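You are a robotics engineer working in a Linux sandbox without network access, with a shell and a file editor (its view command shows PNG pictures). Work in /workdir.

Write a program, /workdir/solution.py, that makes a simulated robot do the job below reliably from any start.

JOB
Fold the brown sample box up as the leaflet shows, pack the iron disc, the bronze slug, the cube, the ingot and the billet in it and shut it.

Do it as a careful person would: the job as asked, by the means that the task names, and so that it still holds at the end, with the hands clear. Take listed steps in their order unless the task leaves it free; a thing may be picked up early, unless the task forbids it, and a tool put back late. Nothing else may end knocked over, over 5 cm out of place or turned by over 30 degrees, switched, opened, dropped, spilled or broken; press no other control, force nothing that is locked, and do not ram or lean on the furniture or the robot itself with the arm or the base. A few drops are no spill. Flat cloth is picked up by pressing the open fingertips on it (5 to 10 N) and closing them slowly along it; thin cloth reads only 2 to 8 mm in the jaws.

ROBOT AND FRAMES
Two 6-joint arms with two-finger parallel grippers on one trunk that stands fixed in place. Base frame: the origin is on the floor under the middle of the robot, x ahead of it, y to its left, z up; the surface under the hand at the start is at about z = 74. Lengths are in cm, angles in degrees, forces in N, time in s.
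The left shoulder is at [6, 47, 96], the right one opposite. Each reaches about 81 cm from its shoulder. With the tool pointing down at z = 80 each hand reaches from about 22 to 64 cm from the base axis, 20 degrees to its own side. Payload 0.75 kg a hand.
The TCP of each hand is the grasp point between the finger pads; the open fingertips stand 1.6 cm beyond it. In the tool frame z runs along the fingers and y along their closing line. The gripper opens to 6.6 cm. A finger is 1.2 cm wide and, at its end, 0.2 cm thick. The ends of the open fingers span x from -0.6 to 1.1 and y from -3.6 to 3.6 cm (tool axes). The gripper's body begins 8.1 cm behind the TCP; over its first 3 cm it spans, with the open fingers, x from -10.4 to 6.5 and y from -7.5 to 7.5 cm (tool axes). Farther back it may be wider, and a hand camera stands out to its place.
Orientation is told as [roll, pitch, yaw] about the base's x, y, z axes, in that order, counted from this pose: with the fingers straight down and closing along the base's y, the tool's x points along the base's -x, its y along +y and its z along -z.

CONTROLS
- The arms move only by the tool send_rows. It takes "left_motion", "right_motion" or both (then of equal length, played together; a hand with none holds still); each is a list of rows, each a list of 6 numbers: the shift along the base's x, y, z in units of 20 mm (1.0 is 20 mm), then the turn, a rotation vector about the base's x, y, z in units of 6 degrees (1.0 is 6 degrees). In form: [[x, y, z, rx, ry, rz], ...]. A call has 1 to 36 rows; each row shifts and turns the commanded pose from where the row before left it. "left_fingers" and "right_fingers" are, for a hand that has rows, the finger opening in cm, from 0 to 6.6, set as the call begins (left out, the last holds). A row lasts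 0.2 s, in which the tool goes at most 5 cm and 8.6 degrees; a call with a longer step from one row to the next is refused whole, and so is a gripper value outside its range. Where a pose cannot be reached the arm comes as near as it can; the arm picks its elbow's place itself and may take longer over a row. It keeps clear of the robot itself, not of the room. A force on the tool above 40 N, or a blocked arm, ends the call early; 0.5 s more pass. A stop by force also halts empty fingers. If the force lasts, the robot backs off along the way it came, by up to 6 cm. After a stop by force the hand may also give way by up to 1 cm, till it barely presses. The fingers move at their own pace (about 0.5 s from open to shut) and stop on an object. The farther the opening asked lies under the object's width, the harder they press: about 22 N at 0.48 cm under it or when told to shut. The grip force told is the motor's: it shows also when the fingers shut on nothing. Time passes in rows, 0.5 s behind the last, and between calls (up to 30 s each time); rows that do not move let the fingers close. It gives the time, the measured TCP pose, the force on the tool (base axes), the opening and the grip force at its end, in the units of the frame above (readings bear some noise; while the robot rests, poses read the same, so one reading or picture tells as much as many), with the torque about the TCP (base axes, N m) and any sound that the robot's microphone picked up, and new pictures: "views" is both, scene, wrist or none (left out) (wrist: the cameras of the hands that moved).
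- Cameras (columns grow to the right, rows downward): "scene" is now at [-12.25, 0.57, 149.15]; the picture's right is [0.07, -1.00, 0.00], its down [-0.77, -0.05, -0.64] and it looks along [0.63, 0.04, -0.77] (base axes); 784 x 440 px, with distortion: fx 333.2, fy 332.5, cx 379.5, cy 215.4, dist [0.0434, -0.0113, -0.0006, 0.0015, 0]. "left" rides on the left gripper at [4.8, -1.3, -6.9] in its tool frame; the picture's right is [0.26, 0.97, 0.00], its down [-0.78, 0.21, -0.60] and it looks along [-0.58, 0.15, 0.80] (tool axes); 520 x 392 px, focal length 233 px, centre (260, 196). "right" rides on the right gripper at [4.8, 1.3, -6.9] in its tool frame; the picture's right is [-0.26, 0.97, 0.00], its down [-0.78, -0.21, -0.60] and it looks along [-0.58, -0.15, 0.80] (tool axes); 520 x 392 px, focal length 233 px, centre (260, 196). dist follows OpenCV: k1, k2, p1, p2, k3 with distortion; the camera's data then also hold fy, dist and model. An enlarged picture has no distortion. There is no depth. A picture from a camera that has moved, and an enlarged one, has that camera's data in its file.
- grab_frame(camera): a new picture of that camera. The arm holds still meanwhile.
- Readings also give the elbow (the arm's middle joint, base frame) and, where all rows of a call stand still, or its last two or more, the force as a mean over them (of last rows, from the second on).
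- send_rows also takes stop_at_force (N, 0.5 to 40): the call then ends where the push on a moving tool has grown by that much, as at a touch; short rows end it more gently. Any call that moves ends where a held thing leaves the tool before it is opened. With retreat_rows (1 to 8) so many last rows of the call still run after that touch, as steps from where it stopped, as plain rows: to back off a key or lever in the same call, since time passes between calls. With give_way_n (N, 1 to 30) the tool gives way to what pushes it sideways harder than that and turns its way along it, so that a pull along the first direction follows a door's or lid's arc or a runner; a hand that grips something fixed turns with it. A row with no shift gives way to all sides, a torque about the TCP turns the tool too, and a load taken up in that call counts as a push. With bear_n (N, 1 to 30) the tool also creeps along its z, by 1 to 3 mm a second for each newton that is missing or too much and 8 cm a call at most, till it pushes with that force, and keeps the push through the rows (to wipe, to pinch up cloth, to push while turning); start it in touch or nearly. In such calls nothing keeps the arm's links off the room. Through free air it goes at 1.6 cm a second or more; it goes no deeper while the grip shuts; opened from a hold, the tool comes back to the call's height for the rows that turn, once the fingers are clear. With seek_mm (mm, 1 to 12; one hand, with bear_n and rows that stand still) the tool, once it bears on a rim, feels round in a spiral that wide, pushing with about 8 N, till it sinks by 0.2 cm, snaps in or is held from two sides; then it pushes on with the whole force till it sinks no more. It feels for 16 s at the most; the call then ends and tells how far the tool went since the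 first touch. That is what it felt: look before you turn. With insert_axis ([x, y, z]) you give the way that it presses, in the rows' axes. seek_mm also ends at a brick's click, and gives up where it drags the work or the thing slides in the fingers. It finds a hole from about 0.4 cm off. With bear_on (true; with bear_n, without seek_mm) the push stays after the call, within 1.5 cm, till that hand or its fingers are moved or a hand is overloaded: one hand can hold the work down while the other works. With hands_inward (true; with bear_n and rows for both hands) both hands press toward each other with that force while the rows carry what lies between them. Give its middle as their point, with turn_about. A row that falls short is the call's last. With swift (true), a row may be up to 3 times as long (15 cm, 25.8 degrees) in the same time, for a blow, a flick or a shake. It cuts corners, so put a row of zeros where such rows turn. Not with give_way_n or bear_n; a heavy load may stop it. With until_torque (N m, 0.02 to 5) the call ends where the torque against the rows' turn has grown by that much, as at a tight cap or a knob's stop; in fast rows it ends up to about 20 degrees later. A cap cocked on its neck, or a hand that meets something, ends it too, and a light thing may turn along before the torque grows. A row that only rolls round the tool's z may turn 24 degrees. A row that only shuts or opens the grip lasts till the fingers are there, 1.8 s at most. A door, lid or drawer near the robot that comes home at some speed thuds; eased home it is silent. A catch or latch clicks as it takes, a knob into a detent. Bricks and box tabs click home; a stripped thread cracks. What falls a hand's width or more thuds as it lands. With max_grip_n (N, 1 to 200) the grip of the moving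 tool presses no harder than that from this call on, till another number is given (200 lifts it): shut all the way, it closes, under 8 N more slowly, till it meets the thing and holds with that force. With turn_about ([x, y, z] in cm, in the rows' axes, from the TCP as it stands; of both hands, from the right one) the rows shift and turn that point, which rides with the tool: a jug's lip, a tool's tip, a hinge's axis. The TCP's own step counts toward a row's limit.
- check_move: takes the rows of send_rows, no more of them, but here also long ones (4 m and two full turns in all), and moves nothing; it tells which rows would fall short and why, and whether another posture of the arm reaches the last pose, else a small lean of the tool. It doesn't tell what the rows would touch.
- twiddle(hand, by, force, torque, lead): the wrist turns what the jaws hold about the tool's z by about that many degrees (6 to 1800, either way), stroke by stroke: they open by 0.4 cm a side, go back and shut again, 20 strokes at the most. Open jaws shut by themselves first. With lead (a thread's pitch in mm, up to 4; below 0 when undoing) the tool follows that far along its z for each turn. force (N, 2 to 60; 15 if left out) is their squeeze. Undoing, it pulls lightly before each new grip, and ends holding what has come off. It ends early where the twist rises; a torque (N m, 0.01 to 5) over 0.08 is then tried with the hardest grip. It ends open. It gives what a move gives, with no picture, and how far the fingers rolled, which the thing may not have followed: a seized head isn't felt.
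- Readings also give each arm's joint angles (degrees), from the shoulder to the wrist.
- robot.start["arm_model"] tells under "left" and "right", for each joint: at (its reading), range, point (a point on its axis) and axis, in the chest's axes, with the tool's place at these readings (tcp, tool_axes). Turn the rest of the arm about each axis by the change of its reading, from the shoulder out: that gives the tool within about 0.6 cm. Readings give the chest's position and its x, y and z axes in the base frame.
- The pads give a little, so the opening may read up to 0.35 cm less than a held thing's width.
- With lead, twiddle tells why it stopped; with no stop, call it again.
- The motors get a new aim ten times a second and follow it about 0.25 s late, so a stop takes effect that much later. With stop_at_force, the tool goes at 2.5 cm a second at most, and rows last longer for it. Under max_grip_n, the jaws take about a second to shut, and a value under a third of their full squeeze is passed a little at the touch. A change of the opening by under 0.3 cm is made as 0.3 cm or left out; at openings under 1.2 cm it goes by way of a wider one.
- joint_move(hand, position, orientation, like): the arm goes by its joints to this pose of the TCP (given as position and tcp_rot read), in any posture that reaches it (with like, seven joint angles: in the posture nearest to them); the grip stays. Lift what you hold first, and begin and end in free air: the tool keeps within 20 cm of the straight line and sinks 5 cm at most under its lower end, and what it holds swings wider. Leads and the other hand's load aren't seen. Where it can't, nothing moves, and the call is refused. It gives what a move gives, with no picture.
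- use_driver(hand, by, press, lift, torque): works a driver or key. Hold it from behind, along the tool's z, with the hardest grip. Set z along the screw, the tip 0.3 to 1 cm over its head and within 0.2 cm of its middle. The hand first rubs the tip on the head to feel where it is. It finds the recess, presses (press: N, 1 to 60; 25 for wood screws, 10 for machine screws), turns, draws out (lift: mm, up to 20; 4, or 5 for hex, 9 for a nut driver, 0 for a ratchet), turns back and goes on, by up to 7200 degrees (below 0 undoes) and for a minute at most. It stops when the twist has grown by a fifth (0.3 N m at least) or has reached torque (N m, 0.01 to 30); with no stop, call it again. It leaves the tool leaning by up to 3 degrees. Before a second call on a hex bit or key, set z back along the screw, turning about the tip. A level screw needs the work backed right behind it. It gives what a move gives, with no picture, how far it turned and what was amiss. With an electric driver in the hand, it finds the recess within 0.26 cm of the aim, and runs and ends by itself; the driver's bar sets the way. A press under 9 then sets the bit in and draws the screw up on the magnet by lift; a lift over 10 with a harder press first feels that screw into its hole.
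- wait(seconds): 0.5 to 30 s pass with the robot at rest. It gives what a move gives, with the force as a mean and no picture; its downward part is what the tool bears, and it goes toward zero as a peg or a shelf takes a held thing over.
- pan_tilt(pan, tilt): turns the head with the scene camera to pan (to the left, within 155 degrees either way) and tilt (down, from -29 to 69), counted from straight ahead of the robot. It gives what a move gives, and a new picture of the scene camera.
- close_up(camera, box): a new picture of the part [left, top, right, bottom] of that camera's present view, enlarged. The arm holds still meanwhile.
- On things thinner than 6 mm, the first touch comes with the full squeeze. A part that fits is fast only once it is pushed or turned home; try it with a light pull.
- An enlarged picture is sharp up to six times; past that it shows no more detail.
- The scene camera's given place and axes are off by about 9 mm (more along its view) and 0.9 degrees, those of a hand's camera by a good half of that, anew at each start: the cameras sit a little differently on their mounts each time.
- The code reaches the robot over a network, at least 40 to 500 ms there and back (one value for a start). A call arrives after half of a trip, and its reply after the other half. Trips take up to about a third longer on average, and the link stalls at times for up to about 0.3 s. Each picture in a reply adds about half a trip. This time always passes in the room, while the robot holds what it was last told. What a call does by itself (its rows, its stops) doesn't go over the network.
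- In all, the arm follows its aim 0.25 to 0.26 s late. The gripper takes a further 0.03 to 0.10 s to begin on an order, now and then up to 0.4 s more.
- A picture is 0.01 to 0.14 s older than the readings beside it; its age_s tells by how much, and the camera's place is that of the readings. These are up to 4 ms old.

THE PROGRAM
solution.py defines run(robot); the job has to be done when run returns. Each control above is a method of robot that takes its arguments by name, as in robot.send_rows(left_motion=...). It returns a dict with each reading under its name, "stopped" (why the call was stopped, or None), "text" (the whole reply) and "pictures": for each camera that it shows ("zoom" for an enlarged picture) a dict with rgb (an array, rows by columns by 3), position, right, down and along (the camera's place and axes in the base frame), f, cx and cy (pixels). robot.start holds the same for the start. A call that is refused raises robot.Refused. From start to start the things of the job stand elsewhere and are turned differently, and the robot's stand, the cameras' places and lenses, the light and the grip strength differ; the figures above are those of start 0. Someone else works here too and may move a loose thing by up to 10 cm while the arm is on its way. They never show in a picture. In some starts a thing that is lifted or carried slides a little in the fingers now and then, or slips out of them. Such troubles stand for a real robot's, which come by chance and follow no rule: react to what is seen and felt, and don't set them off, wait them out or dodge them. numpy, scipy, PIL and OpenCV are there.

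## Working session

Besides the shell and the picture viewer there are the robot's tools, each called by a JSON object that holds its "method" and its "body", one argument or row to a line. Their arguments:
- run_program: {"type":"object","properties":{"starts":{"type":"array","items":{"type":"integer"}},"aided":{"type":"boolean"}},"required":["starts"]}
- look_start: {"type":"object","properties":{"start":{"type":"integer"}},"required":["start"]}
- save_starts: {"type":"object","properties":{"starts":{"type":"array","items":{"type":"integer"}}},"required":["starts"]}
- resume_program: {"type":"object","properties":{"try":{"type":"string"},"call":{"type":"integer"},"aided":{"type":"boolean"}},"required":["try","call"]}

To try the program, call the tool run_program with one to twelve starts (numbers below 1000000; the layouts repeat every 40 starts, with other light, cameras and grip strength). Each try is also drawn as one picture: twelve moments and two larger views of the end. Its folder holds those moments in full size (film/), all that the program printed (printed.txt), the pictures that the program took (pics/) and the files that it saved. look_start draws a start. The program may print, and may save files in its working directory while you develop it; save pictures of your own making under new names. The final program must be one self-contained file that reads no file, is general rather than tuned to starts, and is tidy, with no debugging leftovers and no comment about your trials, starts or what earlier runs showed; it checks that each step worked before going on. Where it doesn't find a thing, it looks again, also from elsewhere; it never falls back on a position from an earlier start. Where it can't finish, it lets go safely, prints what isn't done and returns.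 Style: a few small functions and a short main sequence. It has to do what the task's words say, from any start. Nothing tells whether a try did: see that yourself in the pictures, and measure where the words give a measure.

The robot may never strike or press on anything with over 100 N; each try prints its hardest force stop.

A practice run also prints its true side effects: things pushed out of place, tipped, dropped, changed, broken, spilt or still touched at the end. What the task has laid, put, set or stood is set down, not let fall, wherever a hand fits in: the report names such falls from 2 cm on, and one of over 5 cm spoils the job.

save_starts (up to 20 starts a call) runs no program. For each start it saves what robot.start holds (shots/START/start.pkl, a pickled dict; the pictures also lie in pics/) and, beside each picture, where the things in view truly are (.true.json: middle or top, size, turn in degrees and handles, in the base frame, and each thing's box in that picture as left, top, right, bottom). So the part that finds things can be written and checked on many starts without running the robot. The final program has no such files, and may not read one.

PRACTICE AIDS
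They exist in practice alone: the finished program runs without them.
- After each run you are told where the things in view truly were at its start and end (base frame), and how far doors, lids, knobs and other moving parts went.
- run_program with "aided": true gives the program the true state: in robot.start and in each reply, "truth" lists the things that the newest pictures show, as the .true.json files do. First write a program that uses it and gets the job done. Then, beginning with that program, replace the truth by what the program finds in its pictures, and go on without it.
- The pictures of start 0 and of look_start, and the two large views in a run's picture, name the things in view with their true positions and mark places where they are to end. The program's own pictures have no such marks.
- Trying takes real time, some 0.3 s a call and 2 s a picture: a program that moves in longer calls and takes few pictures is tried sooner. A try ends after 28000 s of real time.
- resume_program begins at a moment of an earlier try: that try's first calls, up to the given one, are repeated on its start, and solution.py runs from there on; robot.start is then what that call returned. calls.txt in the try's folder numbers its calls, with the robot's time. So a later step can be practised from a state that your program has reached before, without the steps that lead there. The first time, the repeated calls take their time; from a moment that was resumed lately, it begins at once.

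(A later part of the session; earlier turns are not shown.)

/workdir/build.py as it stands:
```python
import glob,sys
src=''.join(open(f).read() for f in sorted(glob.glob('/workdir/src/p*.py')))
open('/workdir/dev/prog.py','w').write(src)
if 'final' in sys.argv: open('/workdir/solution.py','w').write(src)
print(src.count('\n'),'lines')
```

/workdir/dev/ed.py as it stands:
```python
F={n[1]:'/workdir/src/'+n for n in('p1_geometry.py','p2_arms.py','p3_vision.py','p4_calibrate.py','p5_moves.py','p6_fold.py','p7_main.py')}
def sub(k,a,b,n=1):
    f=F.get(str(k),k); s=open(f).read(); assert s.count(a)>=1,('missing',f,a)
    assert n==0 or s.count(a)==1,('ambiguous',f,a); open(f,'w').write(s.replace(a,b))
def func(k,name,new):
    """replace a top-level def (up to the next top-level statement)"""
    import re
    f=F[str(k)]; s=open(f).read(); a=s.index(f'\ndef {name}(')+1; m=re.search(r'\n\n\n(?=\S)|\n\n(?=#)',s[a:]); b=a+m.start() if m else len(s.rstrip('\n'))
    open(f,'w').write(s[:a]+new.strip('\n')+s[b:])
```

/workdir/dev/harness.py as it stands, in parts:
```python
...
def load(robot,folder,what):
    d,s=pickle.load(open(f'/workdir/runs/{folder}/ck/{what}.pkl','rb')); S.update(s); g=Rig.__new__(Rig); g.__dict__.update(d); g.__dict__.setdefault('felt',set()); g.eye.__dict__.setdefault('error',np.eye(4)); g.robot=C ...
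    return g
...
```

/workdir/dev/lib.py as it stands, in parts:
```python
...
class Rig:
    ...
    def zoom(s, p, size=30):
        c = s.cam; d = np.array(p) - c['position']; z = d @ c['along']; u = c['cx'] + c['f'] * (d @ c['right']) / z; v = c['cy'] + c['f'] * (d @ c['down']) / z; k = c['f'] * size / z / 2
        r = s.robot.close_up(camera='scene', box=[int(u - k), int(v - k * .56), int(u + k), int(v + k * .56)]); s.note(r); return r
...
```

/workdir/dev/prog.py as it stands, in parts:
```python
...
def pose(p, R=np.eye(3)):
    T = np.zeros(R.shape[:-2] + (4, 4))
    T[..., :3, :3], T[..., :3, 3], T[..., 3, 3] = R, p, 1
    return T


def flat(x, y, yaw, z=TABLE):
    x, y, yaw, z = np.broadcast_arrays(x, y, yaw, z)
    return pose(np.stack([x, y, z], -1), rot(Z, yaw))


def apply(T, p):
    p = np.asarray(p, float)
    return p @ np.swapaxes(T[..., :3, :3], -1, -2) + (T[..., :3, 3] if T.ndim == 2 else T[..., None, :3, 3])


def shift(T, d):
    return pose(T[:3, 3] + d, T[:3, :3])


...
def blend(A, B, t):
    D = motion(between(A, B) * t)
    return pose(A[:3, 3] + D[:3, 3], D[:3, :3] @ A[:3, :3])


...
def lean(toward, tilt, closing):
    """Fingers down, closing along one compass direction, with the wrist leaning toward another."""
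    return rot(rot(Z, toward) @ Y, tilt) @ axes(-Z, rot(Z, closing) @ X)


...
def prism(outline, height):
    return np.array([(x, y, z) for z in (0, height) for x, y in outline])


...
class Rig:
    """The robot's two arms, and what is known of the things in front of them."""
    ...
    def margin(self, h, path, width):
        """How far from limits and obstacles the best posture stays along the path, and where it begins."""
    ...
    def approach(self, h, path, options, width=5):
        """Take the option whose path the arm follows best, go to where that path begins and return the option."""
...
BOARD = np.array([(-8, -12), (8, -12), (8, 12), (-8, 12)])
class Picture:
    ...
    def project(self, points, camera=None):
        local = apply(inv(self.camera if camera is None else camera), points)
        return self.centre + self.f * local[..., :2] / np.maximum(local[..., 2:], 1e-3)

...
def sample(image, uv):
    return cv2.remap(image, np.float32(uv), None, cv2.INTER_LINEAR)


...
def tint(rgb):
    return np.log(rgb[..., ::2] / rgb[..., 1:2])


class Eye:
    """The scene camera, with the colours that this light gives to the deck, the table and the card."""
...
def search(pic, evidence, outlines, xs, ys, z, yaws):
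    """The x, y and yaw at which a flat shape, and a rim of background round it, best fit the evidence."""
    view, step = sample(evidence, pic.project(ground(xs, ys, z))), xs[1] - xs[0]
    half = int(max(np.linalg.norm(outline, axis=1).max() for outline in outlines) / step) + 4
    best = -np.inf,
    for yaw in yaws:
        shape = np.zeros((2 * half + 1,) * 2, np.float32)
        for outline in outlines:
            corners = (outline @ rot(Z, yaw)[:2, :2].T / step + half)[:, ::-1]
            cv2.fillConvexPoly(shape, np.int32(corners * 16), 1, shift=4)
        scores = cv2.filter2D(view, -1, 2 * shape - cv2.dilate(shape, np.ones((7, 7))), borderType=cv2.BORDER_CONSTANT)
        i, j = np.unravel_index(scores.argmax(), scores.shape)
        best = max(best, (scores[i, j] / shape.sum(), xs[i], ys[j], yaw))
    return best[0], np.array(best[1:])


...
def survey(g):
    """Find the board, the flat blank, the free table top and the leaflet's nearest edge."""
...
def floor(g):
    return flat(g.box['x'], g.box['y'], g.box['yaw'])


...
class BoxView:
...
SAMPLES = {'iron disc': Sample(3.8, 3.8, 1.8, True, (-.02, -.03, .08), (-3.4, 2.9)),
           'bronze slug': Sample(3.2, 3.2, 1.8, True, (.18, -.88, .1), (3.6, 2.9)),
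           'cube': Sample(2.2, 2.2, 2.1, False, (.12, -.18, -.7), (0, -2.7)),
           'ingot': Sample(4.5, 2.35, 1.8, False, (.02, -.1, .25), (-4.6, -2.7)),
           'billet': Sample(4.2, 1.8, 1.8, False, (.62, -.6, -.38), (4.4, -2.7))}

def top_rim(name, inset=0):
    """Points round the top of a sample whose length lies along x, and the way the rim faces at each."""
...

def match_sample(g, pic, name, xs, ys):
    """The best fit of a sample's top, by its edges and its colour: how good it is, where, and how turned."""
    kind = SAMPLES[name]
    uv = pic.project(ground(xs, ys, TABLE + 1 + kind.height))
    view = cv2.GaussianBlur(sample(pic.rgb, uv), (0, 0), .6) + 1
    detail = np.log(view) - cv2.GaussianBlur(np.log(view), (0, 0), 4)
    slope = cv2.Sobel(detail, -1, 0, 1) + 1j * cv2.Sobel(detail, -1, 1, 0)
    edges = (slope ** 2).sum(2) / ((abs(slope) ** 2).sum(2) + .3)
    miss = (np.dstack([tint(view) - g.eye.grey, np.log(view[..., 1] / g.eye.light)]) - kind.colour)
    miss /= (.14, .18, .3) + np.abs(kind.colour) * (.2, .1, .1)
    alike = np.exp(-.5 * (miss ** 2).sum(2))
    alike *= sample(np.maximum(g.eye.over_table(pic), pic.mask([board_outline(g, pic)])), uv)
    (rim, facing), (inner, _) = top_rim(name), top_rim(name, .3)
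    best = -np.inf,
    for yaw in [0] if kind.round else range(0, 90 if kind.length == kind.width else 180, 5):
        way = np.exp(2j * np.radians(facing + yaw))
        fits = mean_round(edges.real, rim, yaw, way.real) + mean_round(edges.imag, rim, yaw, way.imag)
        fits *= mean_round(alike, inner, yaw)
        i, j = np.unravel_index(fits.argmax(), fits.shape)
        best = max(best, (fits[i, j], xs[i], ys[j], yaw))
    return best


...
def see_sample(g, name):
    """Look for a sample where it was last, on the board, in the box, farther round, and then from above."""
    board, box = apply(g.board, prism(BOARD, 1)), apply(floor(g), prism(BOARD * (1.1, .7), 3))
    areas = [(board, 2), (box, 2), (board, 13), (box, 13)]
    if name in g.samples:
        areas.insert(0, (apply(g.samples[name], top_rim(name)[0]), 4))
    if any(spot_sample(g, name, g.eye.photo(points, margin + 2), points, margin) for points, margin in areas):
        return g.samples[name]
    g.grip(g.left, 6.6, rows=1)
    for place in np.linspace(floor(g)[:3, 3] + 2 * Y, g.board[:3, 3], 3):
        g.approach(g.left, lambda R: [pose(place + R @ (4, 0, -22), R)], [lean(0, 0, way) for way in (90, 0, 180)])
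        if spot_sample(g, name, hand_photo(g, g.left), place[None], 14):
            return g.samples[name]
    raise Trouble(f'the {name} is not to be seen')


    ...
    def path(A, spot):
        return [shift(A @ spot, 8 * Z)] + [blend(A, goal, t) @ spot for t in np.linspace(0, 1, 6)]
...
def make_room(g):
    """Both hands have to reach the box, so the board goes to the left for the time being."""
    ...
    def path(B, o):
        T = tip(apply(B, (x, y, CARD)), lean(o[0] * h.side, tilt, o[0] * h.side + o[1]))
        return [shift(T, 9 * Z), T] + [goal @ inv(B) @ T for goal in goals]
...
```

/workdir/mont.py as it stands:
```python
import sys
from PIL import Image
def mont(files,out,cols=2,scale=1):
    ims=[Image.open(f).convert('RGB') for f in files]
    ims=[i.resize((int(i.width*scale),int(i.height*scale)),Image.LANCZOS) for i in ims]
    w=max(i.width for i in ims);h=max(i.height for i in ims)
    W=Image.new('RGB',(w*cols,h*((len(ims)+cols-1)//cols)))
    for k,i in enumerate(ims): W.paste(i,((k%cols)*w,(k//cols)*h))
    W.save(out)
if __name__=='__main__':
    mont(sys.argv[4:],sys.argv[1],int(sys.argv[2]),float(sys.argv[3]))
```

```bash
cd /workdir; sed -n '55,85p' runs/104_start32/calls.txt | tr '\n' ';'; ls runs/104_start32/pics/*.png | sed 's/.*\///' | tr '\n' ' '
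```

```text
55 65.8 s joint_move;56 66.0 s grab_frame;57 69.3 s joint_move;58 69.5 s close_up;59 70.3 s close_up;60 77.3 s close_up;61 77.6 s close_up;62 78.0 s close_up;63 78.5 s close_up;64 79.2 s close_up;65 79.5 s close_up;66 79.8 s close_up;67 80.6 s close_up;68 81.8 s close_up;69 83.0 s close_up;70 83.6 s close_up;71 85.2 s close_up;72 87.5 s send_rows;73 87.6 s close_up;74 88.2 s close_up;75 88.5 s close_up;76 88.8 s close_up;77 89.1 s close_up;78 89.4 s close_up;79 90.5 s close_up;80 91.2 s close_up;81 92.7 s close_up;82 95.0 s send_rows;83 95.2 s close_up;84 95.9 s close_up;85 96.2 s close_up;000_left.png 000_right.png 000_scene.png 003_scene.png 004_zoom.png 005_zoom.png 006_zoom.png 007_zoom.png 008_zoom.png 009_zoom.png 010_zoom.png 014_right.png 016_right.png 018_right.png 021_right.png 023_right.png 026_right.png 028_right.png 031_right.png 033_right.png 035_right.png 038_zoom.png 039_zoom.png 040_zoom.png 044_left.png 046_left.png 049_left.png 051_left.png 053_left.png 056_left.png 058_left.png 060_left.png 063_left.png 065_left.png 068_zoom.png 069_zoom.png 070_zoom.png 072_zoom.png 073_zoom.png 074_zoom.png 075_zoom.png 076_zoom.png 077_zoom.png 078_zoom.png 079_zoom.png 080_zoom.png 082_zoom.png 083_zoom.png 085_zoom.png 086_zoom.png 088_zoom.png 089_zoom.png 090_zoom.png 091_zoom.png 092_zoom.png 093_zoom.png 094_zoom.png 097_zoom.png 098_zoom.png 099_zoom.png 100_zoom.png 101_zoom.png 102_zoom.png 103_zoom.png 104_zoom.png 105_zoom.png 108_zoom.png 109_zoom.png 110_zoom.png 111_zoom.png 112_zoom.png 113_zoom.png 114_zoom.png 116_zoom.png 117_zoom.png 119_zoom.png 120_zoom.png 121_zoom.png 123_zoom.png 124_zoom.png 125_zoom.png 126_zoom.png 127_zoom.png 128_zoom.png 131_zoom.png 132_zoom.png 133_zoom.png 134_zoom.png 135_zoom.png 136_zoom.png 137_zoom.png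 138_zoom.png 139_zoom.png 142_zoom.png 
```

View /workdir/runs/104_start32/film.png

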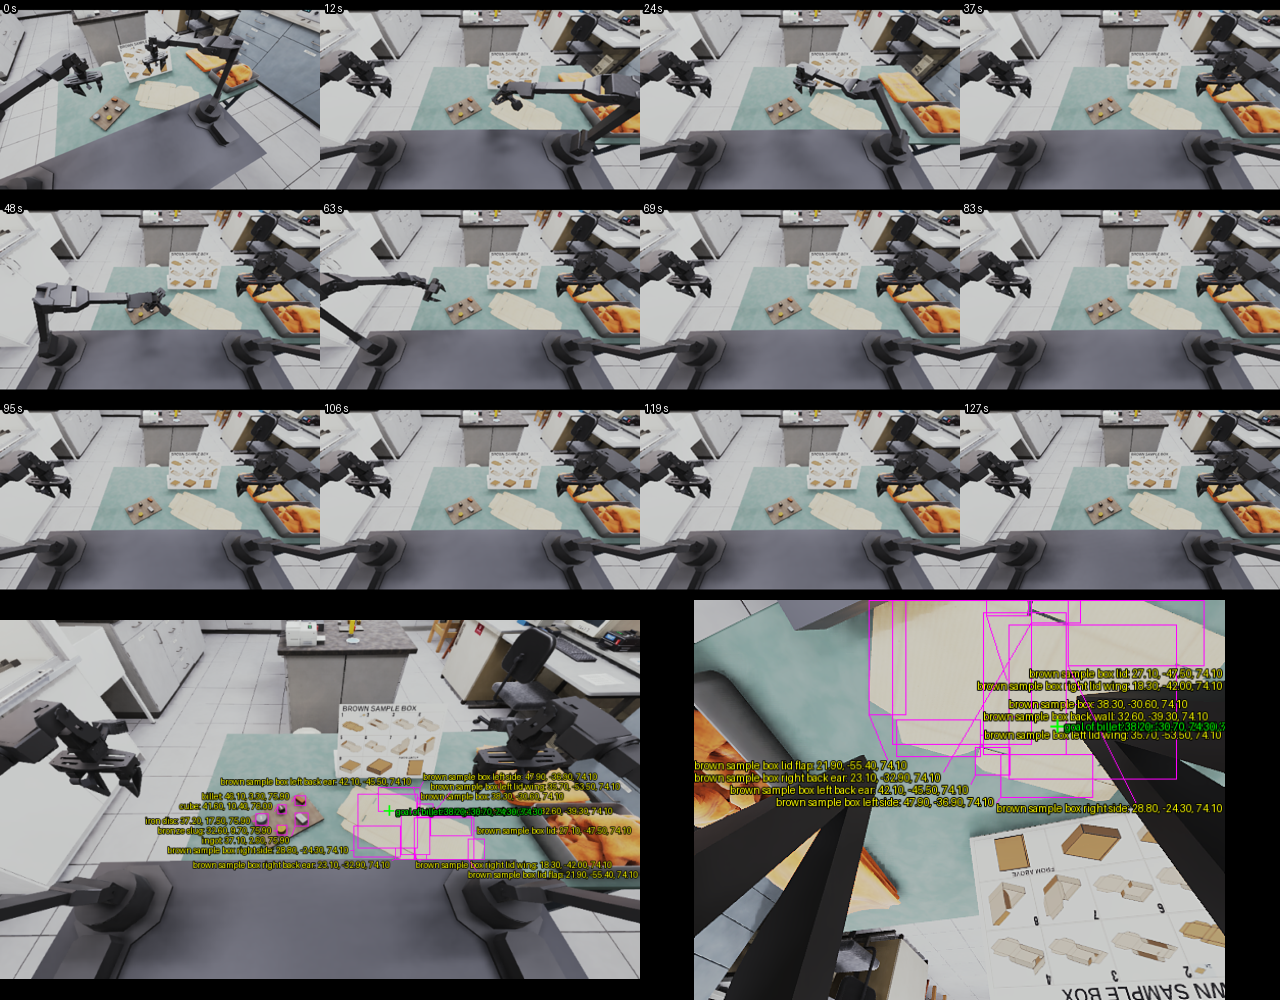

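```bash
cd /workdir && cat > /tmp/m.py <<'E'
import sys,pickle,glob,json; sys.path.insert(0,'/workdir/dev')
import prog
from prog import *
np.set_printoptions(precision=1,suppress=True,linewidth=200)
d,_=pickle.load(open(f'/workdir/runs/102_start2/ck/slide the board aside.pkl','rb'))
g=Rig.__new__(Rig); g.__dict__.update(d)
g.board=flat(38.3,8.2,32)
for n,p in zip(SAMPLES,[(37.2,17.5,20),(32.6,9.7,27),(41.6,10.4,34),(37.1,2.6,41),(46.1,3.3,48)]): g.samples[n]=flat(*p,75)
prog.see_sample=lambda g,n:g.samples[n]
def slide(g,h,where,goal,spots,*a):
    A=g.board; print(len(spots),goal[:3,3],g.leaflet_x)
    print([round(float(g.margin(h,[shift(A @ spot, 8 * Z)] + [blend(A, goal, t) @ spot for t in np.linspace(0, 1, 6)],6)[0]),1) for spot in spots]); print(np.array([s[:2,3] for s in spots[::2]]).T); raise SystemExit
prog.slide=slide
make_room(g)
E
python3 /tmp/m.py; python3 mont.py /tmp/a.png 3 .5 runs/104_start32/pics/07[2-9]_zoom.png runs/104_start32/pics/08[0-3]_zoom.png
```

```text
24 [41.  31.9 74. ] 65.5
[2.0, 20.0, 3.2, 20.0, 20.0, 20.0, 20.0, 20.0, -inf, 5.7, 20.0, 20.0, 20.0, 20.0, 20.0, 20.0, -4.9, -2.4, -0.3, -5.4, -10.0, 0.1, -12.8, 4.0]
[[-0.2 -1.2  0.2  1.2 -2.3  1.5  0.5  1.6 -1.7 -0.7 -2.7 -1.9]
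 [ 2.3  2.3 -1.7 -1.7  1.7 -1.4 -1.4 -1.5  1.9  1.9  1.9  2.7]]
```

View /tmp/a.png

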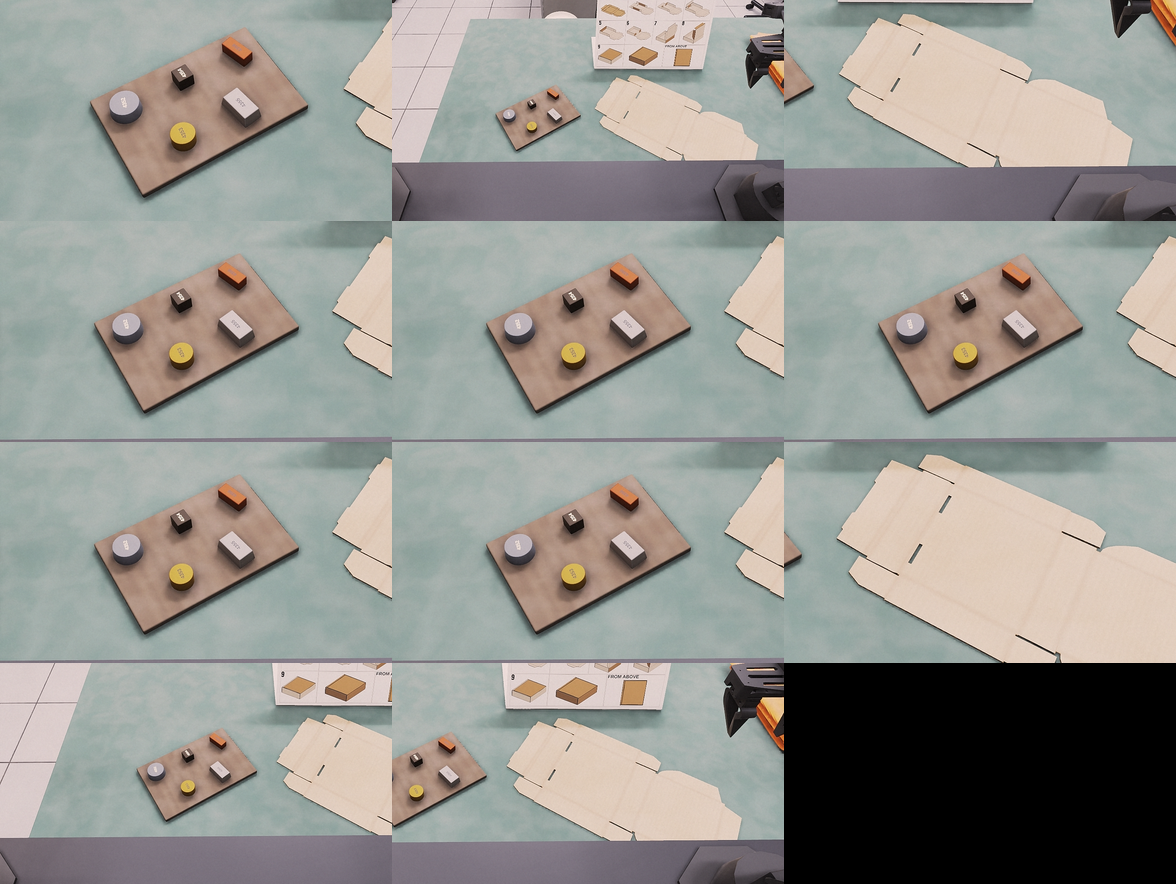

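```bash
cd /workdir && cat runs/104_start32/pics/079_zoom.json | head -c 700; echo; cat > dev/replay.py <<'E'
"""offline access to a run's pictures"""
import sys,json,glob,os; sys.path.insert(0,'/workdir/dev')
import prog
from prog import *
from PIL import Image
np.set_printoptions(precision=2,suppress=True,linewidth=200)
def data(f):
    d=json.load(open(f[:-4]+'.json')); d=d.get('camera',d) if isinstance(d.get('camera'),dict) else d
    d['rgb']=np.array(Image.open(f).convert('RGB')); return d
class Fake:
    def __init__(s,run):
        fs=sorted(glob.glob(f'/workdir/runs/{run}/pics/*.png'),key=lambda f:int(os.path.basename(f).split('_')[0]))
        s.scene=[f for f in fs if 'scene' in f][1:]; s.zoom=[f for f in fs if 'zoom' in f]; s.i=0
        s.box,s.samples,s.board={}, {}, None
    def call(s,c,**a):
        if c=='pan_tilt': return {'pictures':{'scene':data(s.scene[0])}}
        s.i+=1; return {'pictures':{'zoom':data(s.zoom[s.i-1])}}
E
cat > /tmp/m.py <<'E'
import sys; sys.path.insert(0,'/workdir/dev')
from replay import *
g=Fake('104_start32'); g.eye=Eye(g); survey(g); print(g.eye.grey,g.eye.light,g.board[:3,3],g.box['x'],g.box['y'])
pic=Picture(data('/workdir/runs/104_start32/pics/079_zoom.png'))
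pts=apply(g.board,prism(BOARD,1)); xs,ys=(np.arange(v.min()-2,v.max()+2,.1) for v in pts.T[:2])
for n,k in SAMPLES.items():
    r=match_sample(g,pic,n,xs,ys); c=np.median(sample(pic.rgb,pic.project(apply(flat(r[1],r[2],r[3],75),top_rim(n,.3)[0])[None]))[0],0)+1
    print(n,np.array(r),c,np.r_[tint(c)-g.eye.grey,np.log(c[1]/g.eye.light)],k.colour)
E
python3 /tmp/m.py
```

```text
{"position": [-12.41, -0.01, 148.93], "right": [-0.0007, -1.0, 0.0], "down": [-0.7883, 0.0006, -0.6153], "along": [0.6153, -0.0004, -0.7883], "f": 1270.5, "cx": 518.9, "cy": 87.1, "age_s": 0.049}
[0.07 0.09] 178.69055 [35.2   8.66 74.  ] 35.2856563110554 -29.646718005924228
iron disc [ 0.83 33.74 17.85  0.  ] [193.67 183.9  189.69] [-0.02 -0.06  0.03] (-0.02, -0.03, 0.08)
bronze slug [ 0.65 29.34 10.15  0.  ] [217.56 186.87  89.5 ] [ 0.08 -0.83  0.04] (0.18, -0.88, 0.1)
cube [ 0.67 38.04 10.85 35.  ] [125.56 103.53  95.15] [ 0.12 -0.18 -0.55] (0.12, -0.18, -0.7)
ingot [ 0.73 33.64  3.15 40.  ] [220.09 204.79 203.42] [ 0.   -0.1   0.14] (0.02, -0.1, 0.25)
billet [ 0.41 42.34  3.85 50.  ] [215.45 134.64  86.89] [ 0.4  -0.53 -0.28] (0.62, -0.6, -0.38)
```

```bash
cd /workdir && nproc && cat > /tmp/col.py <<'E'
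import os; os.environ['OMP_NUM_THREADS']='1'; os.environ['OPENBLAS_NUM_THREADS']='1'
import sys,pickle; sys.path.insert(0,'/workdir/dev')
from replay import *
from multiprocessing import Pool
cv2.setNumThreads(1)
def one(run):
    g=Fake(run); g.eye=Eye(g); survey(g)
    pic=Picture(data(g.zoom[2]))
    pts=apply(g.board,prism(BOARD,1)); xs,ys=(np.arange(v.min()-2,v.max()+2,.1) for v in pts.T[:2]); o={}
    for n,k in SAMPLES.items():
        r=match_sample(g,pic,n,xs,ys); c=np.median(sample(pic.rgb,pic.project(apply(flat(r[1],r[2],r[3],75),top_rim(n,.3)[0])[None]))[0],0)+1
        o[n]=(r,c,np.r_[tint(c)-g.eye.grey,np.log(c[1]/g.eye.light)])
    g.eye.g=None
    return run,g.eye,g.board,g.box,o
runs=[os.path.basename(r) for p in('096','097','102','103','104') for r in sorted(glob.glob(f'/workdir/runs/{p}_start*'))]
seen=set(); runs=[r for r in runs[::-1] if not(r[4:] in seen or seen.add(r[4:]))]
R=Pool(4).map(one,runs); pickle.dump(R,open('/workdir/dev/colours.pkl','wb'))
for run,e,b,_,o in sorted(R,key=lambda r:r[1].light):
    print(run[9:].rjust(3),'%3.0f'%e.light,' | '.join('%.2f %5.2f %5.2f %5.2f'%(v[0][0],*v[2]) for v in o.values()))
E
time python3 /tmp/col.py
```

```text
2
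 15 115 0.88 -0.03  0.01  0.13 | 0.81  0.21 -0.94  0.20 | 0.55  0.12 -0.16 -0.52 | 0.84  0.02 -0.06  0.40 | 0.74  0.63 -0.54 -0.28
 20 116 0.89 -0.02  0.01  0.10 | 0.81  0.19 -0.95  0.20 | 0.68  0.13 -0.19 -0.57 | 0.86  0.03 -0.06  0.38 | 0.80  0.66 -0.60 -0.33
 47 119 0.89 -0.03  0.01  0.12 | 0.84  0.22 -0.94  0.12 | 0.74  0.12 -0.17 -0.65 | 0.90  0.02 -0.06  0.32 | 0.76  0.69 -0.59 -0.44
 31 120 0.85 -0.02  0.01  0.07 | 0.59  0.29 -0.97 -0.05 | 0.73  0.14 -0.17 -0.74 | 0.82  0.04 -0.07  0.27 | 0.74  0.69 -0.57 -0.47
 21 120 0.88 -0.02  0.01  0.11 | 0.84  0.23 -0.94  0.14 | 0.65  0.13 -0.17 -0.60 | 0.85  0.00 -0.08  0.39 | 0.80  0.67 -0.57 -0.39
  5 120 0.93 -0.02 -0.01  0.04 | 0.84  0.17 -0.90  0.13 | 0.71  0.12 -0.17 -0.58 | 0.86  0.03 -0.11  0.29 | 0.80  0.62 -0.57 -0.37
  6 125 0.89 -0.02 -0.01  0.14 | 0.85  0.18 -0.93  0.17 | 0.64  0.12 -0.16 -0.52 | 0.90  0.02 -0.09  0.33 | 0.77  0.60 -0.54 -0.30
 11 127 0.88 -0.02 -0.06  0.12 | 0.80  0.25 -0.93  0.10 | 0.68  0.10 -0.16 -0.63 | 0.81  0.05 -0.17  0.30 | 0.77  0.66 -0.53 -0.39
 35 128 0.82 -0.01 -0.06  0.10 | 0.81  0.15 -0.89  0.11 | 0.63  0.12 -0.17 -0.57 | 0.85  0.03 -0.13  0.23 | 0.80  0.58 -0.58 -0.36
  0 130 0.89 -0.03 -0.00  0.11 | 0.84  0.20 -0.94  0.12 | 0.66  0.12 -0.19 -0.62 | 0.88  0.02 -0.08  0.29 | 0.77  0.66 -0.59 -0.43
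  9 132 0.91 -0.02 -0.01  0.08 | 0.83  0.22 -0.93  0.09 | 0.72  0.12 -0.17 -0.64 | 0.91  0.02 -0.12  0.33 | 0.70  0.63 -0.53 -0.37
 28 132 0.92 -0.02 -0.01  0.04 | 0.88  0.21 -0.91  0.11 | 0.64  0.12 -0.16 -0.61 | 0.85  0.04 -0.11  0.30 | 0.71  0.63 -0.53 -0.35
 25 132 0.88 -0.02 -0.01  0.09 | 0.78  0.13 -0.87  0.16 | 0.63  0.12 -0.16 -0.56 | 0.87  0.02 -0.08  0.27 | 0.77  0.61 -0.57 -0.40
 39 133 0.87 -0.02 -0.00  0.11 | 0.82  0.23 -0.93  0.10 | 0.68  0.11 -0.15 -0.58 | 0.88  0.03 -0.08  0.31 | 0.64  0.63 -0.51 -0.36
  2 134 0.92 -0.02 -0.03  0.07 | 0.83  0.16 -0.89  0.14 | 0.66  0.12 -0.17 -0.58 | 0.83  0.03 -0.11  0.28 | 0.68  0.59 -0.54 -0.36
 36 134 0.90 -0.02 -0.01  0.02 | 0.75  0.27 -0.96  0.03 | 0.64  0.13 -0.19 -0.84 | 0.90  0.06 -0.12  0.26 | 0.67  0.69 -0.57 -0.54
 14 134 0.87 -0.03 -0.04  0.14 | 0.87  0.18 -0.91  0.14 | 0.63  0.10 -0.15 -0.54 | 0.85  0.03 -0.13  0.31 | 0.75  0.59 -0.53 -0.30
 37 136 0.92 -0.02 -0.02  0.07 | 0.85  0.17 -0.88  0.13 | 0.71  0.12 -0.16 -0.59 | 0.88  0.03 -0.11  0.27 | 0.80  0.62 -0.56 -0.39
  4 136 0.90 -0.03 -0.00  0.07 | 0.75  0.24 -0.94  0.03 | 0.73  0.12 -0.16 -0.69 | 0.88  0.02 -0.09  0.30 | 0.68  0.64 -0.54 -0.40
 30 136 0.88 -0.03 -0.02  0.08 | 0.87  0.20 -0.96  0.10 | 0.63  0.13 -0.16 -0.63 | 0.90  0.01 -0.11  0.29 | 0.82  0.64 -0.56 -0.41
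 16 137 0.90 -0.03  0.00  0.08 | 0.74  0.12 -0.87  0.21 | 0.57  0.12 -0.17 -0.52 | 0.86  0.00 -0.06  0.33 | 0.78  0.59 -0.56 -0.33
 38 138 0.90 -0.02 -0.00  0.01 | 0.84  0.20 -0.91  0.11 | 0.75  0.13 -0.17 -0.73 | 0.91  0.03 -0.09  0.28 | 0.74  0.68 -0.57 -0.50
 22 140 0.88 -0.00 -0.04  0.12 | 0.89  0.17 -0.91  0.13 | 0.61  0.12 -0.17 -0.48 | 0.87  0.05 -0.11  0.27 | 0.70  0.52 -0.55 -0.22
 19 141 0.92 -0.02 -0.01  0.06 | 0.87  0.17 -0.91  0.12 | 0.79  0.12 -0.18 -0.70 | 0.92  0.04 -0.08  0.25 | 0.76  0.69 -0.59 -0.53
 48 141 0.86 -0.01 -0.02  0.09 | 0.82  0.15 -0.93  0.06 | 0.74  0.12 -0.17 -0.67 | 0.92  0.02 -0.07  0.18 | 0.83  0.62 -0.60 -0.46
 95 142 0.88 -0.01 -0.02  0.12 | 0.87  0.18 -0.93  0.11 | 0.67  0.11 -0.16 -0.61 | 0.92  0.03 -0.08  0.27 | 0.77  0.59 -0.55 -0.34
  3 142 0.88 -0.02 -0.00  0.07 | 0.81  0.23 -0.91  0.09 | 0.65  0.13 -0.18 -0.71 | 0.93  0.03 -0.09  0.27 | 0.73  0.69 -0.59 -0.48
  7 144 0.84 -0.00 -0.08  0.09 | 0.83  0.18 -0.88  0.07 | 0.76  0.11 -0.16 -0.65 | 0.85  0.05 -0.14  0.19 | 0.72  0.64 -0.57 -0.47
  8 144 0.84 -0.00 -0.06  0.10 | 0.82  0.22 -0.91  0.09 | 0.68  0.13 -0.17 -0.64 | 0.83  0.07 -0.14  0.23 | 0.81  0.67 -0.58 -0.45
 93 144 0.79 -0.02 -0.04  0.08 | 0.85  0.17 -0.90  0.09 | 0.76  0.12 -0.17 -0.65 | 0.86  0.04 -0.11  0.23 | 0.82  0.64 -0.58 -0.44
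 68 145 0.90 -0.02 -0.00  0.05 | 0.87  0.19 -0.92  0.08 | 0.67  0.12 -0.17 -0.64 | 0.91  0.03 -0.08  0.25 | 0.76  0.61 -0.55 -0.38
 17 146 0.84 -0.02 -0.05  0.07 | 0.67  0.10 -0.80  0.16 | 0.46  0.11 -0.18 -0.43 | 0.85  0.01 -0.12  0.24 | 0.67  0.52 -0.56 -0.31
 57 147 0.87 -0.01 -0.05  0.06 | 0.78  0.14 -0.84  0.10 | 0.62  0.12 -0.16 -0.58 | 0.87  0.03 -0.12  0.21 | 0.74  0.57 -0.58 -0.39
 33 148 0.93 -0.02 -0.03  0.02 | 0.80  0.21 -0.96  0.00 | 0.72  0.13 -0.19 -0.85 | 0.88  0.04 -0.10  0.17 | 0.67  0.67 -0.58 -0.57
 27 148 0.89 -0.03 -0.01  0.07 | 0.80  0.14 -0.92  0.07 | 0.70  0.12 -0.17 -0.61 | 0.90 -0.01 -0.07  0.25 | 0.67  0.52 -0.55 -0.31
 70 151 0.74  0.00 -0.08  0.06 | 0.84  0.21 -0.92  0.05 | 0.66  0.12 -0.17 -0.63 | 0.75  0.08 -0.15  0.20 | 0.81  0.62 -0.55 -0.40
 46 152 0.87 -0.02 -0.05  0.10 | 0.80  0.11 -0.88  0.11 | 0.64  0.12 -0.17 -0.52 | 0.88  0.01 -0.11  0.22 | 0.69  0.49 -0.55 -0.29
 34 154 0.91 -0.03 -0.06  0.09 | 0.74  0.11 -0.87  0.07 | 0.71  0.12 -0.16 -0.67 | 0.80 -0.01 -0.10  0.20 | 0.72  0.55 -0.54 -0.43
 13 154 0.91 -0.03 -0.03  0.07 | 0.74  0.10 -0.85  0.13 | 0.69  0.12 -0.17 -0.56 | 0.90  0.00 -0.09  0.22 | 0.74  0.55 -0.58 -0.38
 12 155 0.84 -0.01 -0.06  0.04 | 0.81  0.18 -0.89  0.07 | 0.68  0.12 -0.18 -0.65 | 0.81  0.05 -0.15  0.22 | 0.67  0.58 -0.53 -0.37
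 10 157 0.81 -0.01 -0.09  0.10 | 0.88  0.16 -0.89  0.12 | 0.59  0.12 -0.16 -0.47 | 0.89  0.05 -0.16  0.24 | 0.67  0.51 -0.53 -0.25
 23 159 0.92 -0.03 -0.02  0.11 | 0.83  0.15 -0.87  0.17 | 0.60  0.10 -0.15 -0.55 | 0.86  0.01 -0.11  0.33 | 0.69  0.57 -0.50 -0.31
 29 160 0.92 -0.02 -0.02  0.04 | 0.75  0.08 -0.87  0.08 | 0.73  0.13 -0.18 -0.60 | 0.81 -0.01 -0.06  0.17 | 0.63  0.46 -0.55 -0.33
 44 163 0.83 -0.02 -0.06  0.09 | 0.80  0.13 -0.89  0.09 | 0.65  0.12 -0.17 -0.54 | 0.88  0.01 -0.12  0.23 | 0.56  0.49 -0.53 -0.28
 26 163 0.85 -0.00 -0.08  0.10 | 0.83  0.14 -0.88  0.08 | 0.75  0.12 -0.17 -0.58 | 0.85  0.03 -0.12  0.20 | 0.74  0.52 -0.54 -0.33
 24 170 0.75  0.01 -0.05  0.08 | 0.69  0.13 -0.83  0.06 | 0.70  0.12 -0.16 -0.61 | 0.75  0.04 -0.08  0.15 | 0.76  0.53 -0.57 -0.39
 40 175 0.80 -0.01 -0.03  0.06 | 0.69  0.11 -0.84  0.05 | 0.61  0.13 -0.16 -0.58 | 0.78  0.02 -0.07  0.14 | 0.70  0.52 -0.58 -0.40
 32 179 0.80 -0.02 -0.06  0.03 | 0.62  0.09 -0.82  0.04 | 0.70  0.13 -0.17 -0.55 | 0.75  0.00 -0.10  0.14 | 0.43  0.38 -0.54 -0.27
  1 194 0.88 -0.02 -0.04  0.04 | 0.64  0.08 -0.82  0.05 | 0.74  0.12 -0.17 -0.66 | 0.83 -0.01 -0.07  0.13 | 0.74  0.52 -0.59 -0.45
real	1m33.607s
user	2m55.337s
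sys	0m3.954s
```

```bash
cd /workdir && cat > /tmp/fp.py <<'E'
import os; os.environ['OMP_NUM_THREADS']='1'; os.environ['OPENBLAS_NUM_THREADS']='1'
import sys,pickle,inspect; sys.path.insert(0,'/workdir/dev')
from replay import *
from multiprocessing import Pool
cv2.setNumThreads(1)
src=inspect.getsource(prog.match_sample).replace('def match_sample(g, pic, name, xs, ys)','def match2(g, pic, name, xs, ys, avoid=None)').replace("        i, j = np.unravel","        if avoid is not None: fits = fits * (np.hypot(xs[:,None]-avoid[0], ys[None]-avoid[1]) > 1.3)\n        i, j = np.unravel")
exec(src,prog.__dict__)
R=pickle.load(open('/workdir/dev/colours.pkl','rb'))
def one(r):
    run,e,b,box,_=r; g=Fake(run); g.eye=e; g.board=b; out=[]
    pic=Picture(data(g.zoom[2])); pts=apply(b,prism(BOARD,1)); xs,ys=(np.arange(v.min()-2,v.max()+2,.1) for v in pts.T[:2])
    jobs=[(pic,xs,ys)]
    if run[:3] in('103','104') and run!='104_start32':
        extra=3*(run[4:] in('start37','start39','start68','start70','start93','start95') )
        jobs.append((Picture(data(g.zoom[-13-extra])),np.arange(22,48,.1),np.arange(-14,18,.1)))
    for pic,xs,ys in jobs:
        o=[]
        for n in SAMPLES:
            a=prog.match2(g,pic,n,xs,ys); c=prog.match2(g,pic,n,xs,ys,a[1:3]); o.append((a[0],c[0]))
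        out.append(o)
    return out
O=Pool(2).map(one,R)
for k,name in enumerate(('board','box')):
    A=np.array([o[k] for o in O if len(o)>k]); print(name,len(A))
    for i,n in enumerate(SAMPLES): print('  ',n.ljust(12),'true lowest',np.sort(A[:,i,0])[:4],'false highest',np.sort(A[:,i,1])[-4:])
E
time python3 /tmp/fp.py
python3 - <<'E'
import sys; sys.path.insert(0,'dev')
from ed import *
sub(3,"(.18, -.88, .1)","(.16, -.89, .1)")
sub(3,"(.12, -.18, -.7)","(.12, -.17, -.63)")
sub(3,"(.62, -.6, -.38)","(.56, -.56, -.38)")
sub(3,"np.abs(kind.colour) * (.2, .1, .1)","np.abs(kind.colour) * (.35, .1, .1)")
E
python3 build.py; python3 /tmp/fp.py
```

```text
board 49
   iron disc    true lowest [0.74 0.75 0.79 0.8 ] false highest [0.19 0.19 0.19 0.28]
   bronze slug  true lowest [0.59 0.62 0.64 0.67] false highest [0.19 0.19 0.19 0.2 ]
   cube         true lowest [0.46 0.55 0.57 0.59] false highest [0.31 0.31 0.32 0.33]
   ingot        true lowest [0.75 0.75 0.75 0.78] false highest [0.36 0.36 0.36 0.39]
   billet       true lowest [0.43 0.56 0.63 0.64] false highest [0.36 0.38 0.38 0.41]
box 23
   iron disc    true lowest [0.66 0.72 0.73 0.75] false highest [0.23 0.23 0.24 0.24]
   bronze slug  true lowest [0.66 0.72 0.72 0.74] false highest [0.13 0.13 0.14 0.15]
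   cube         true lowest [0.52 0.58 0.62 0.62] false highest [0.29 0.3  0.3  0.3 ]
   ingot        true lowest [0.74 0.75 0.77 0.79] false highest [0.28 0.28 0.28 0.28]
   billet       true lowest [0.68 0.7  0.71 0.71] false highest [0.27 0.28 0.29 0.29]
1542 lines
board 49
   iron disc    true lowest [0.74 0.76 0.79 0.8 ] false highest [0.19 0.19 0.2  0.28]
   bronze slug  true lowest [0.58 0.66 0.68 0.7 ] false highest [0.19 0.19 0.19 0.2 ]
   cube         true lowest [0.52 0.59 0.6  0.62] false highest [0.31 0.32 0.32 0.33]
   ingot        true lowest [0.75 0.75 0.76 0.78] false highest [0.36 0.36 0.36 0.39]
   billet       true lowest [0.56 0.64 0.65 0.65] false highest [0.41 0.42 0.42 0.42]
box 23
   iron disc    true lowest [0.66 0.72 0.73 0.75] false highest [0.23 0.23 0.24 0.24]
   bronze slug  true lowest [0.65 0.7  0.71 0.73] false highest [0.13 0.13 0.13 0.15]
   cube         true lowest [0.56 0.6  0.6  0.65] false highest [0.28 0.28 0.29 0.3 ]
   ingot        true lowest [0.74 0.75 0.77 0.79] false highest [0.28 0.28 0.28 0.28]
   billet       true lowest [0.65 0.67 0.68 0.68] false highest [0.3  0.31 0.32 0.32]
real	2m25.836s
user	4m29.807s
sys	0m3.685s
```

```bash
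cd /workdir && python3 - <<'E'
import sys; sys.path.insert(0,'dev')
from ed import *
sub(3,"""    for place in np.linspace(floor(g)[:3, 3] + 2 * Y, g.board[:3, 3], 3):
        g.approach(g.left, lambda R: [pose(place + R @ (4, 0, -22), R)], [lean(0, 0, way) for way in (90, 0, 180)])
""","""    ways = [lean(110, tilt, closing) for tilt in (0, 25, 45) for closing in (90, 0, 180)]
    for place in np.linspace(floor(g)[:3, 3] + 2 * Y, g.board[:3, 3], 3):
        g.approach(g.left, lambda R: [pose(place + R @ (4, 0, -22), R)], ways)
""")
E
python3 build.py final; cat > /tmp/m.py <<'E'
import sys,pickle; sys.path.insert(0,'/workdir/dev')
from prog import *
d,_=pickle.load(open(f'/workdir/runs/102_start2/ck/slide the board aside.pkl','rb'))
g=Rig.__new__(Rig); g.__dict__.update(d)
ways = [lean(110, tilt, closing) for tilt in (0, 25, 45) for closing in (90, 0, 180)]
for p in [(38,-28),(50,-26),(54,-25),(42,-36),(30,-14),(56,7),(48,-2),(44,32)]:
    place=np.r_[p,74.]; print(p,[round(float(max(-99,g.margin(g.left,[pose(place + R @ (4, 0, -22), R)],5)[0]))) for R in ways])
E
python3 /tmp/m.py
```

```text
1543 lines
(38, -28) [-99, -99, -99, -99, -99, -99, 10, 7, 15]
(50, -26) [-99, -99, -99, -99, -99, -99, 19, 19, 0]
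(54, -25) [-99, -99, -99, -99, -99, -99, 19, 17, -99]
(42, -36) [-99, -99, -99, -99, -99, -99, -8, 9, -99]
(30, -14) [-99, -99, -99, 20, 20, 10, -7, -5, 1]
(56, 7) [-99, -99, -99, 20, 20, 20, 20, 20, 20]
(48, -2) [-99, -99, -99, 20, 20, 20, 13, 19, 18]
(44, 32) [20, 20, 20, 20, 20, 20, 20, 20, 20]
```

{"method": "save_starts", "body": {
  "starts": [100,101,102,103,104,105,106,107,108,109,110,111,112,113,114,115,116,117,118,119]
}}

```text
shots/100: start.pkl, pics/000_scene.true.json, pics/000_right.true.json, pics/000_left.true.json
shots/101: start.pkl, pics/000_scene.true.json, pics/000_right.true.json, pics/000_left.true.json
shots/102: start.pkl, pics/000_scene.true.json, pics/000_right.true.json, pics/000_left.true.json
shots/103: start.pkl, pics/000_scene.true.json, pics/000_right.true.json, pics/000_left.true.json
shots/104: start.pkl, pics/000_scene.true.json, pics/000_right.true.json, pics/000_left.true.json
shots/105: start.pkl, pics/000_scene.true.json, pics/000_right.true.json, pics/000_left.true.json
shots/106: start.pkl, pics/000_scene.true.json, pics/000_right.true.json, pics/000_left.true.json
shots/107: start.pkl, pics/000_scene.true.json, pics/000_right.true.json, pics/000_left.true.json
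shots/108: start.pkl, pics/000_scene.true.json, pics/000_right.true.json, pics/000_left.true.json
shots/109: start.pkl, pics/000_scene.true.json, pics/000_right.true.json, pics/000_left.true.json
shots/110: start.pkl, pics/000_scene.true.json, pics/000_right.true.json, pics/000_left.true.json
shots/111: start.pkl, pics/000_scene.true.json, pics/000_right.true.json, pics/000_left.true.json
shots/112: start.pkl, pics/000_scene.true.json, pics/000_right.true.json, pics/000_left.true.json
shots/113: start.pkl, pics/000_scene.true.json, pics/000_right.true.json, pics/000_left.true.json
shots/114: start.pkl, pics/000_scene.true.json, pics/000_right.true.json, pics/000_left.true.json
shots/115: start.pkl, pics/000_scene.true.json, pics/000_right.true.json, pics/000_left.true.json
shots/116: start.pkl, pics/000_scene.true.json, pics/000_right.true.json, pics/000_left.true.json
shots/117: start.pkl, pics/000_scene.true.json, pics/000_right.true.json, pics/000_left.true.json
shots/118: start.pkl, pics/000_scene.true.json, pics/000_right.true.json, pics/000_left.true.json
shots/119: start.pkl, pics/000_scene.true.json, pics/000_right.true.json, pics/000_left.true.json
```

{"method": "save_starts", "body": {
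  "starts": [120,121,122,123,124,125,126,127,128,129,130,131,132,133,134,135,136,137,138,139]
}}

```text
shots/120: start.pkl, pics/000_scene.true.json, pics/000_right.true.json, pics/000_left.true.json
shots/121: start.pkl, pics/000_scene.true.json, pics/000_right.true.json, pics/000_left.true.json
shots/122: start.pkl, pics/000_scene.true.json, pics/000_right.true.json, pics/000_left.true.json
shots/123: start.pkl, pics/000_scene.true.json, pics/000_right.true.json, pics/000_left.true.json
shots/124: start.pkl, pics/000_scene.true.json, pics/000_right.true.json, pics/000_left.true.json
shots/125: start.pkl, pics/000_scene.true.json, pics/000_right.true.json, pics/000_left.true.json
shots/126: start.pkl, pics/000_scene.true.json, pics/000_right.true.json, pics/000_left.true.json
shots/127: start.pkl, pics/000_scene.true.json, pics/000_right.true.json, pics/000_left.true.json
shots/128: start.pkl, pics/000_scene.true.json, pics/000_right.true.json, pics/000_left.true.json
shots/129: start.pkl, pics/000_scene.true.json, pics/000_right.true.json, pics/000_left.true.json
shots/130: start.pkl, pics/000_scene.true.json, pics/000_right.true.json, pics/000_left.true.json
shots/131: start.pkl, pics/000_scene.true.json, pics/000_right.true.json, pics/000_left.true.json
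shots/132: start.pkl, pics/000_scene.true.json, pics/000_right.true.json, pics/000_left.true.json
shots/133: start.pkl, pics/000_scene.true.json, pics/000_right.true.json, pics/000_left.true.json
shots/134: start.pkl, pics/000_scene.true.json, pics/000_right.true.json, pics/000_left.true.json
shots/135: start.pkl, pics/000_scene.true.json, pics/000_right.true.json, pics/000_left.true.json
shots/136: start.pkl, pics/000_scene.true.json, pics/000_right.true.json, pics/000_left.true.json
shots/137: start.pkl, pics/000_scene.true.json, pics/000_right.true.json, pics/000_left.true.json
shots/138: start.pkl, pics/000_scene.true.json, pics/000_right.true.json, pics/000_left.true.json
shots/139: start.pkl, pics/000_scene.true.json, pics/000_right.true.json, pics/000_left.true.json
```

{"method": "save_starts", "body": {
  "starts": [140,141,142,143,144,145,146,147,148,149,150,151,152,153,154,155,156,157,158,159]
}}

```text
shots/140: start.pkl, pics/000_scene.true.json, pics/000_right.true.json, pics/000_left.true.json
shots/141: start.pkl, pics/000_scene.true.json, pics/000_right.true.json, pics/000_left.true.json
shots/142: start.pkl, pics/000_scene.true.json, pics/000_right.true.json, pics/000_left.true.json
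shots/143: start.pkl, pics/000_scene.true.json, pics/000_right.true.json, pics/000_left.true.json
shots/144: start.pkl, pics/000_scene.true.json, pics/000_right.true.json, pics/000_left.true.json
shots/145: start.pkl, pics/000_scene.true.json, pics/000_right.true.json, pics/000_left.true.json
shots/146: start.pkl, pics/000_scene.true.json, pics/000_right.true.json, pics/000_left.true.json
shots/147: start.pkl, pics/000_scene.true.json, pics/000_right.true.json, pics/000_left.true.json
shots/148: start.pkl, pics/000_scene.true.json, pics/000_right.true.json, pics/000_left.true.json
shots/149: start.pkl, pics/000_scene.true.json, pics/000_right.true.json, pics/000_left.true.json
shots/150: start.pkl, pics/000_scene.true.json, pics/000_right.true.json, pics/000_left.true.json
shots/151: start.pkl, pics/000_scene.true.json, pics/000_right.true.json, pics/000_left.true.json
shots/152: start.pkl, pics/000_scene.true.json, pics/000_right.true.json, pics/000_left.true.json
shots/153: start.pkl, pics/000_scene.true.json, pics/000_right.true.json, pics/000_left.true.json
shots/154: start.pkl, pics/000_scene.true.json, pics/000_right.true.json, pics/000_left.true.json
shots/155: start.pkl, pics/000_scene.true.json, pics/000_right.true.json, pics/000_left.true.json
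shots/156: start.pkl, pics/000_scene.true.json, pics/000_right.true.json, pics/000_left.true.json
shots/157: start.pkl, pics/000_scene.true.json, pics/000_right.true.json, pics/000_left.true.json
shots/158: start.pkl, pics/000_scene.true.json, pics/000_right.true.json, pics/000_left.true.json
shots/159: start.pkl, pics/000_scene.true.json, pics/000_right.true.json, pics/000_left.true.json
```

{"method": "save_starts", "body": {
  "starts": [160,161,162,163,164,165,166,167,168,169,170,171,172,173,174,175,176,177,178,179]
}}

```text
shots/160: start.pkl, pics/000_scene.true.json, pics/000_right.true.json, pics/000_left.true.json
shots/161: start.pkl, pics/000_scene.true.json, pics/000_right.true.json, pics/000_left.true.json
shots/162: start.pkl, pics/000_scene.true.json, pics/000_right.true.json, pics/000_left.true.json
shots/163: start.pkl, pics/000_scene.true.json, pics/000_right.true.json, pics/000_left.true.json
shots/164: start.pkl, pics/000_scene.true.json, pics/000_right.true.json, pics/000_left.true.json
shots/165: start.pkl, pics/000_scene.true.json, pics/000_right.true.json, pics/000_left.true.json
shots/166: start.pkl, pics/000_scene.true.json, pics/000_right.true.json, pics/000_left.true.json
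shots/167: start.pkl, pics/000_scene.true.json, pics/000_right.true.json, pics/000_left.true.json
shots/168: start.pkl, pics/000_scene.true.json, pics/000_right.true.json, pics/000_left.true.json
shots/169: start.pkl, pics/000_scene.true.json, pics/000_right.true.json, pics/000_left.true.json
shots/170: start.pkl, pics/000_scene.true.json, pics/000_right.true.json, pics/000_left.true.json
shots/171: start.pkl, pics/000_scene.true.json, pics/000_right.true.json, pics/000_left.true.json
shots/172: start.pkl, pics/000_scene.true.json, pics/000_right.true.json, pics/000_left.true.json
shots/173: start.pkl, pics/000_scene.true.json, pics/000_right.true.json, pics/000_left.true.json
shots/174: start.pkl, pics/000_scene.true.json, pics/000_right.true.json, pics/000_left.true.json
shots/175: start.pkl, pics/000_scene.true.json, pics/000_right.true.json, pics/000_left.true.json
shots/176: start.pkl, pics/000_scene.true.json, pics/000_right.true.json, pics/000_left.true.json
shots/177: start.pkl, pics/000_scene.true.json, pics/000_right.true.json, pics/000_left.true.json
shots/178: start.pkl, pics/000_scene.true.json, pics/000_right.true.json, pics/000_left.true.json
shots/179: start.pkl, pics/000_scene.true.json, pics/000_right.true.json, pics/000_left.true.json
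```

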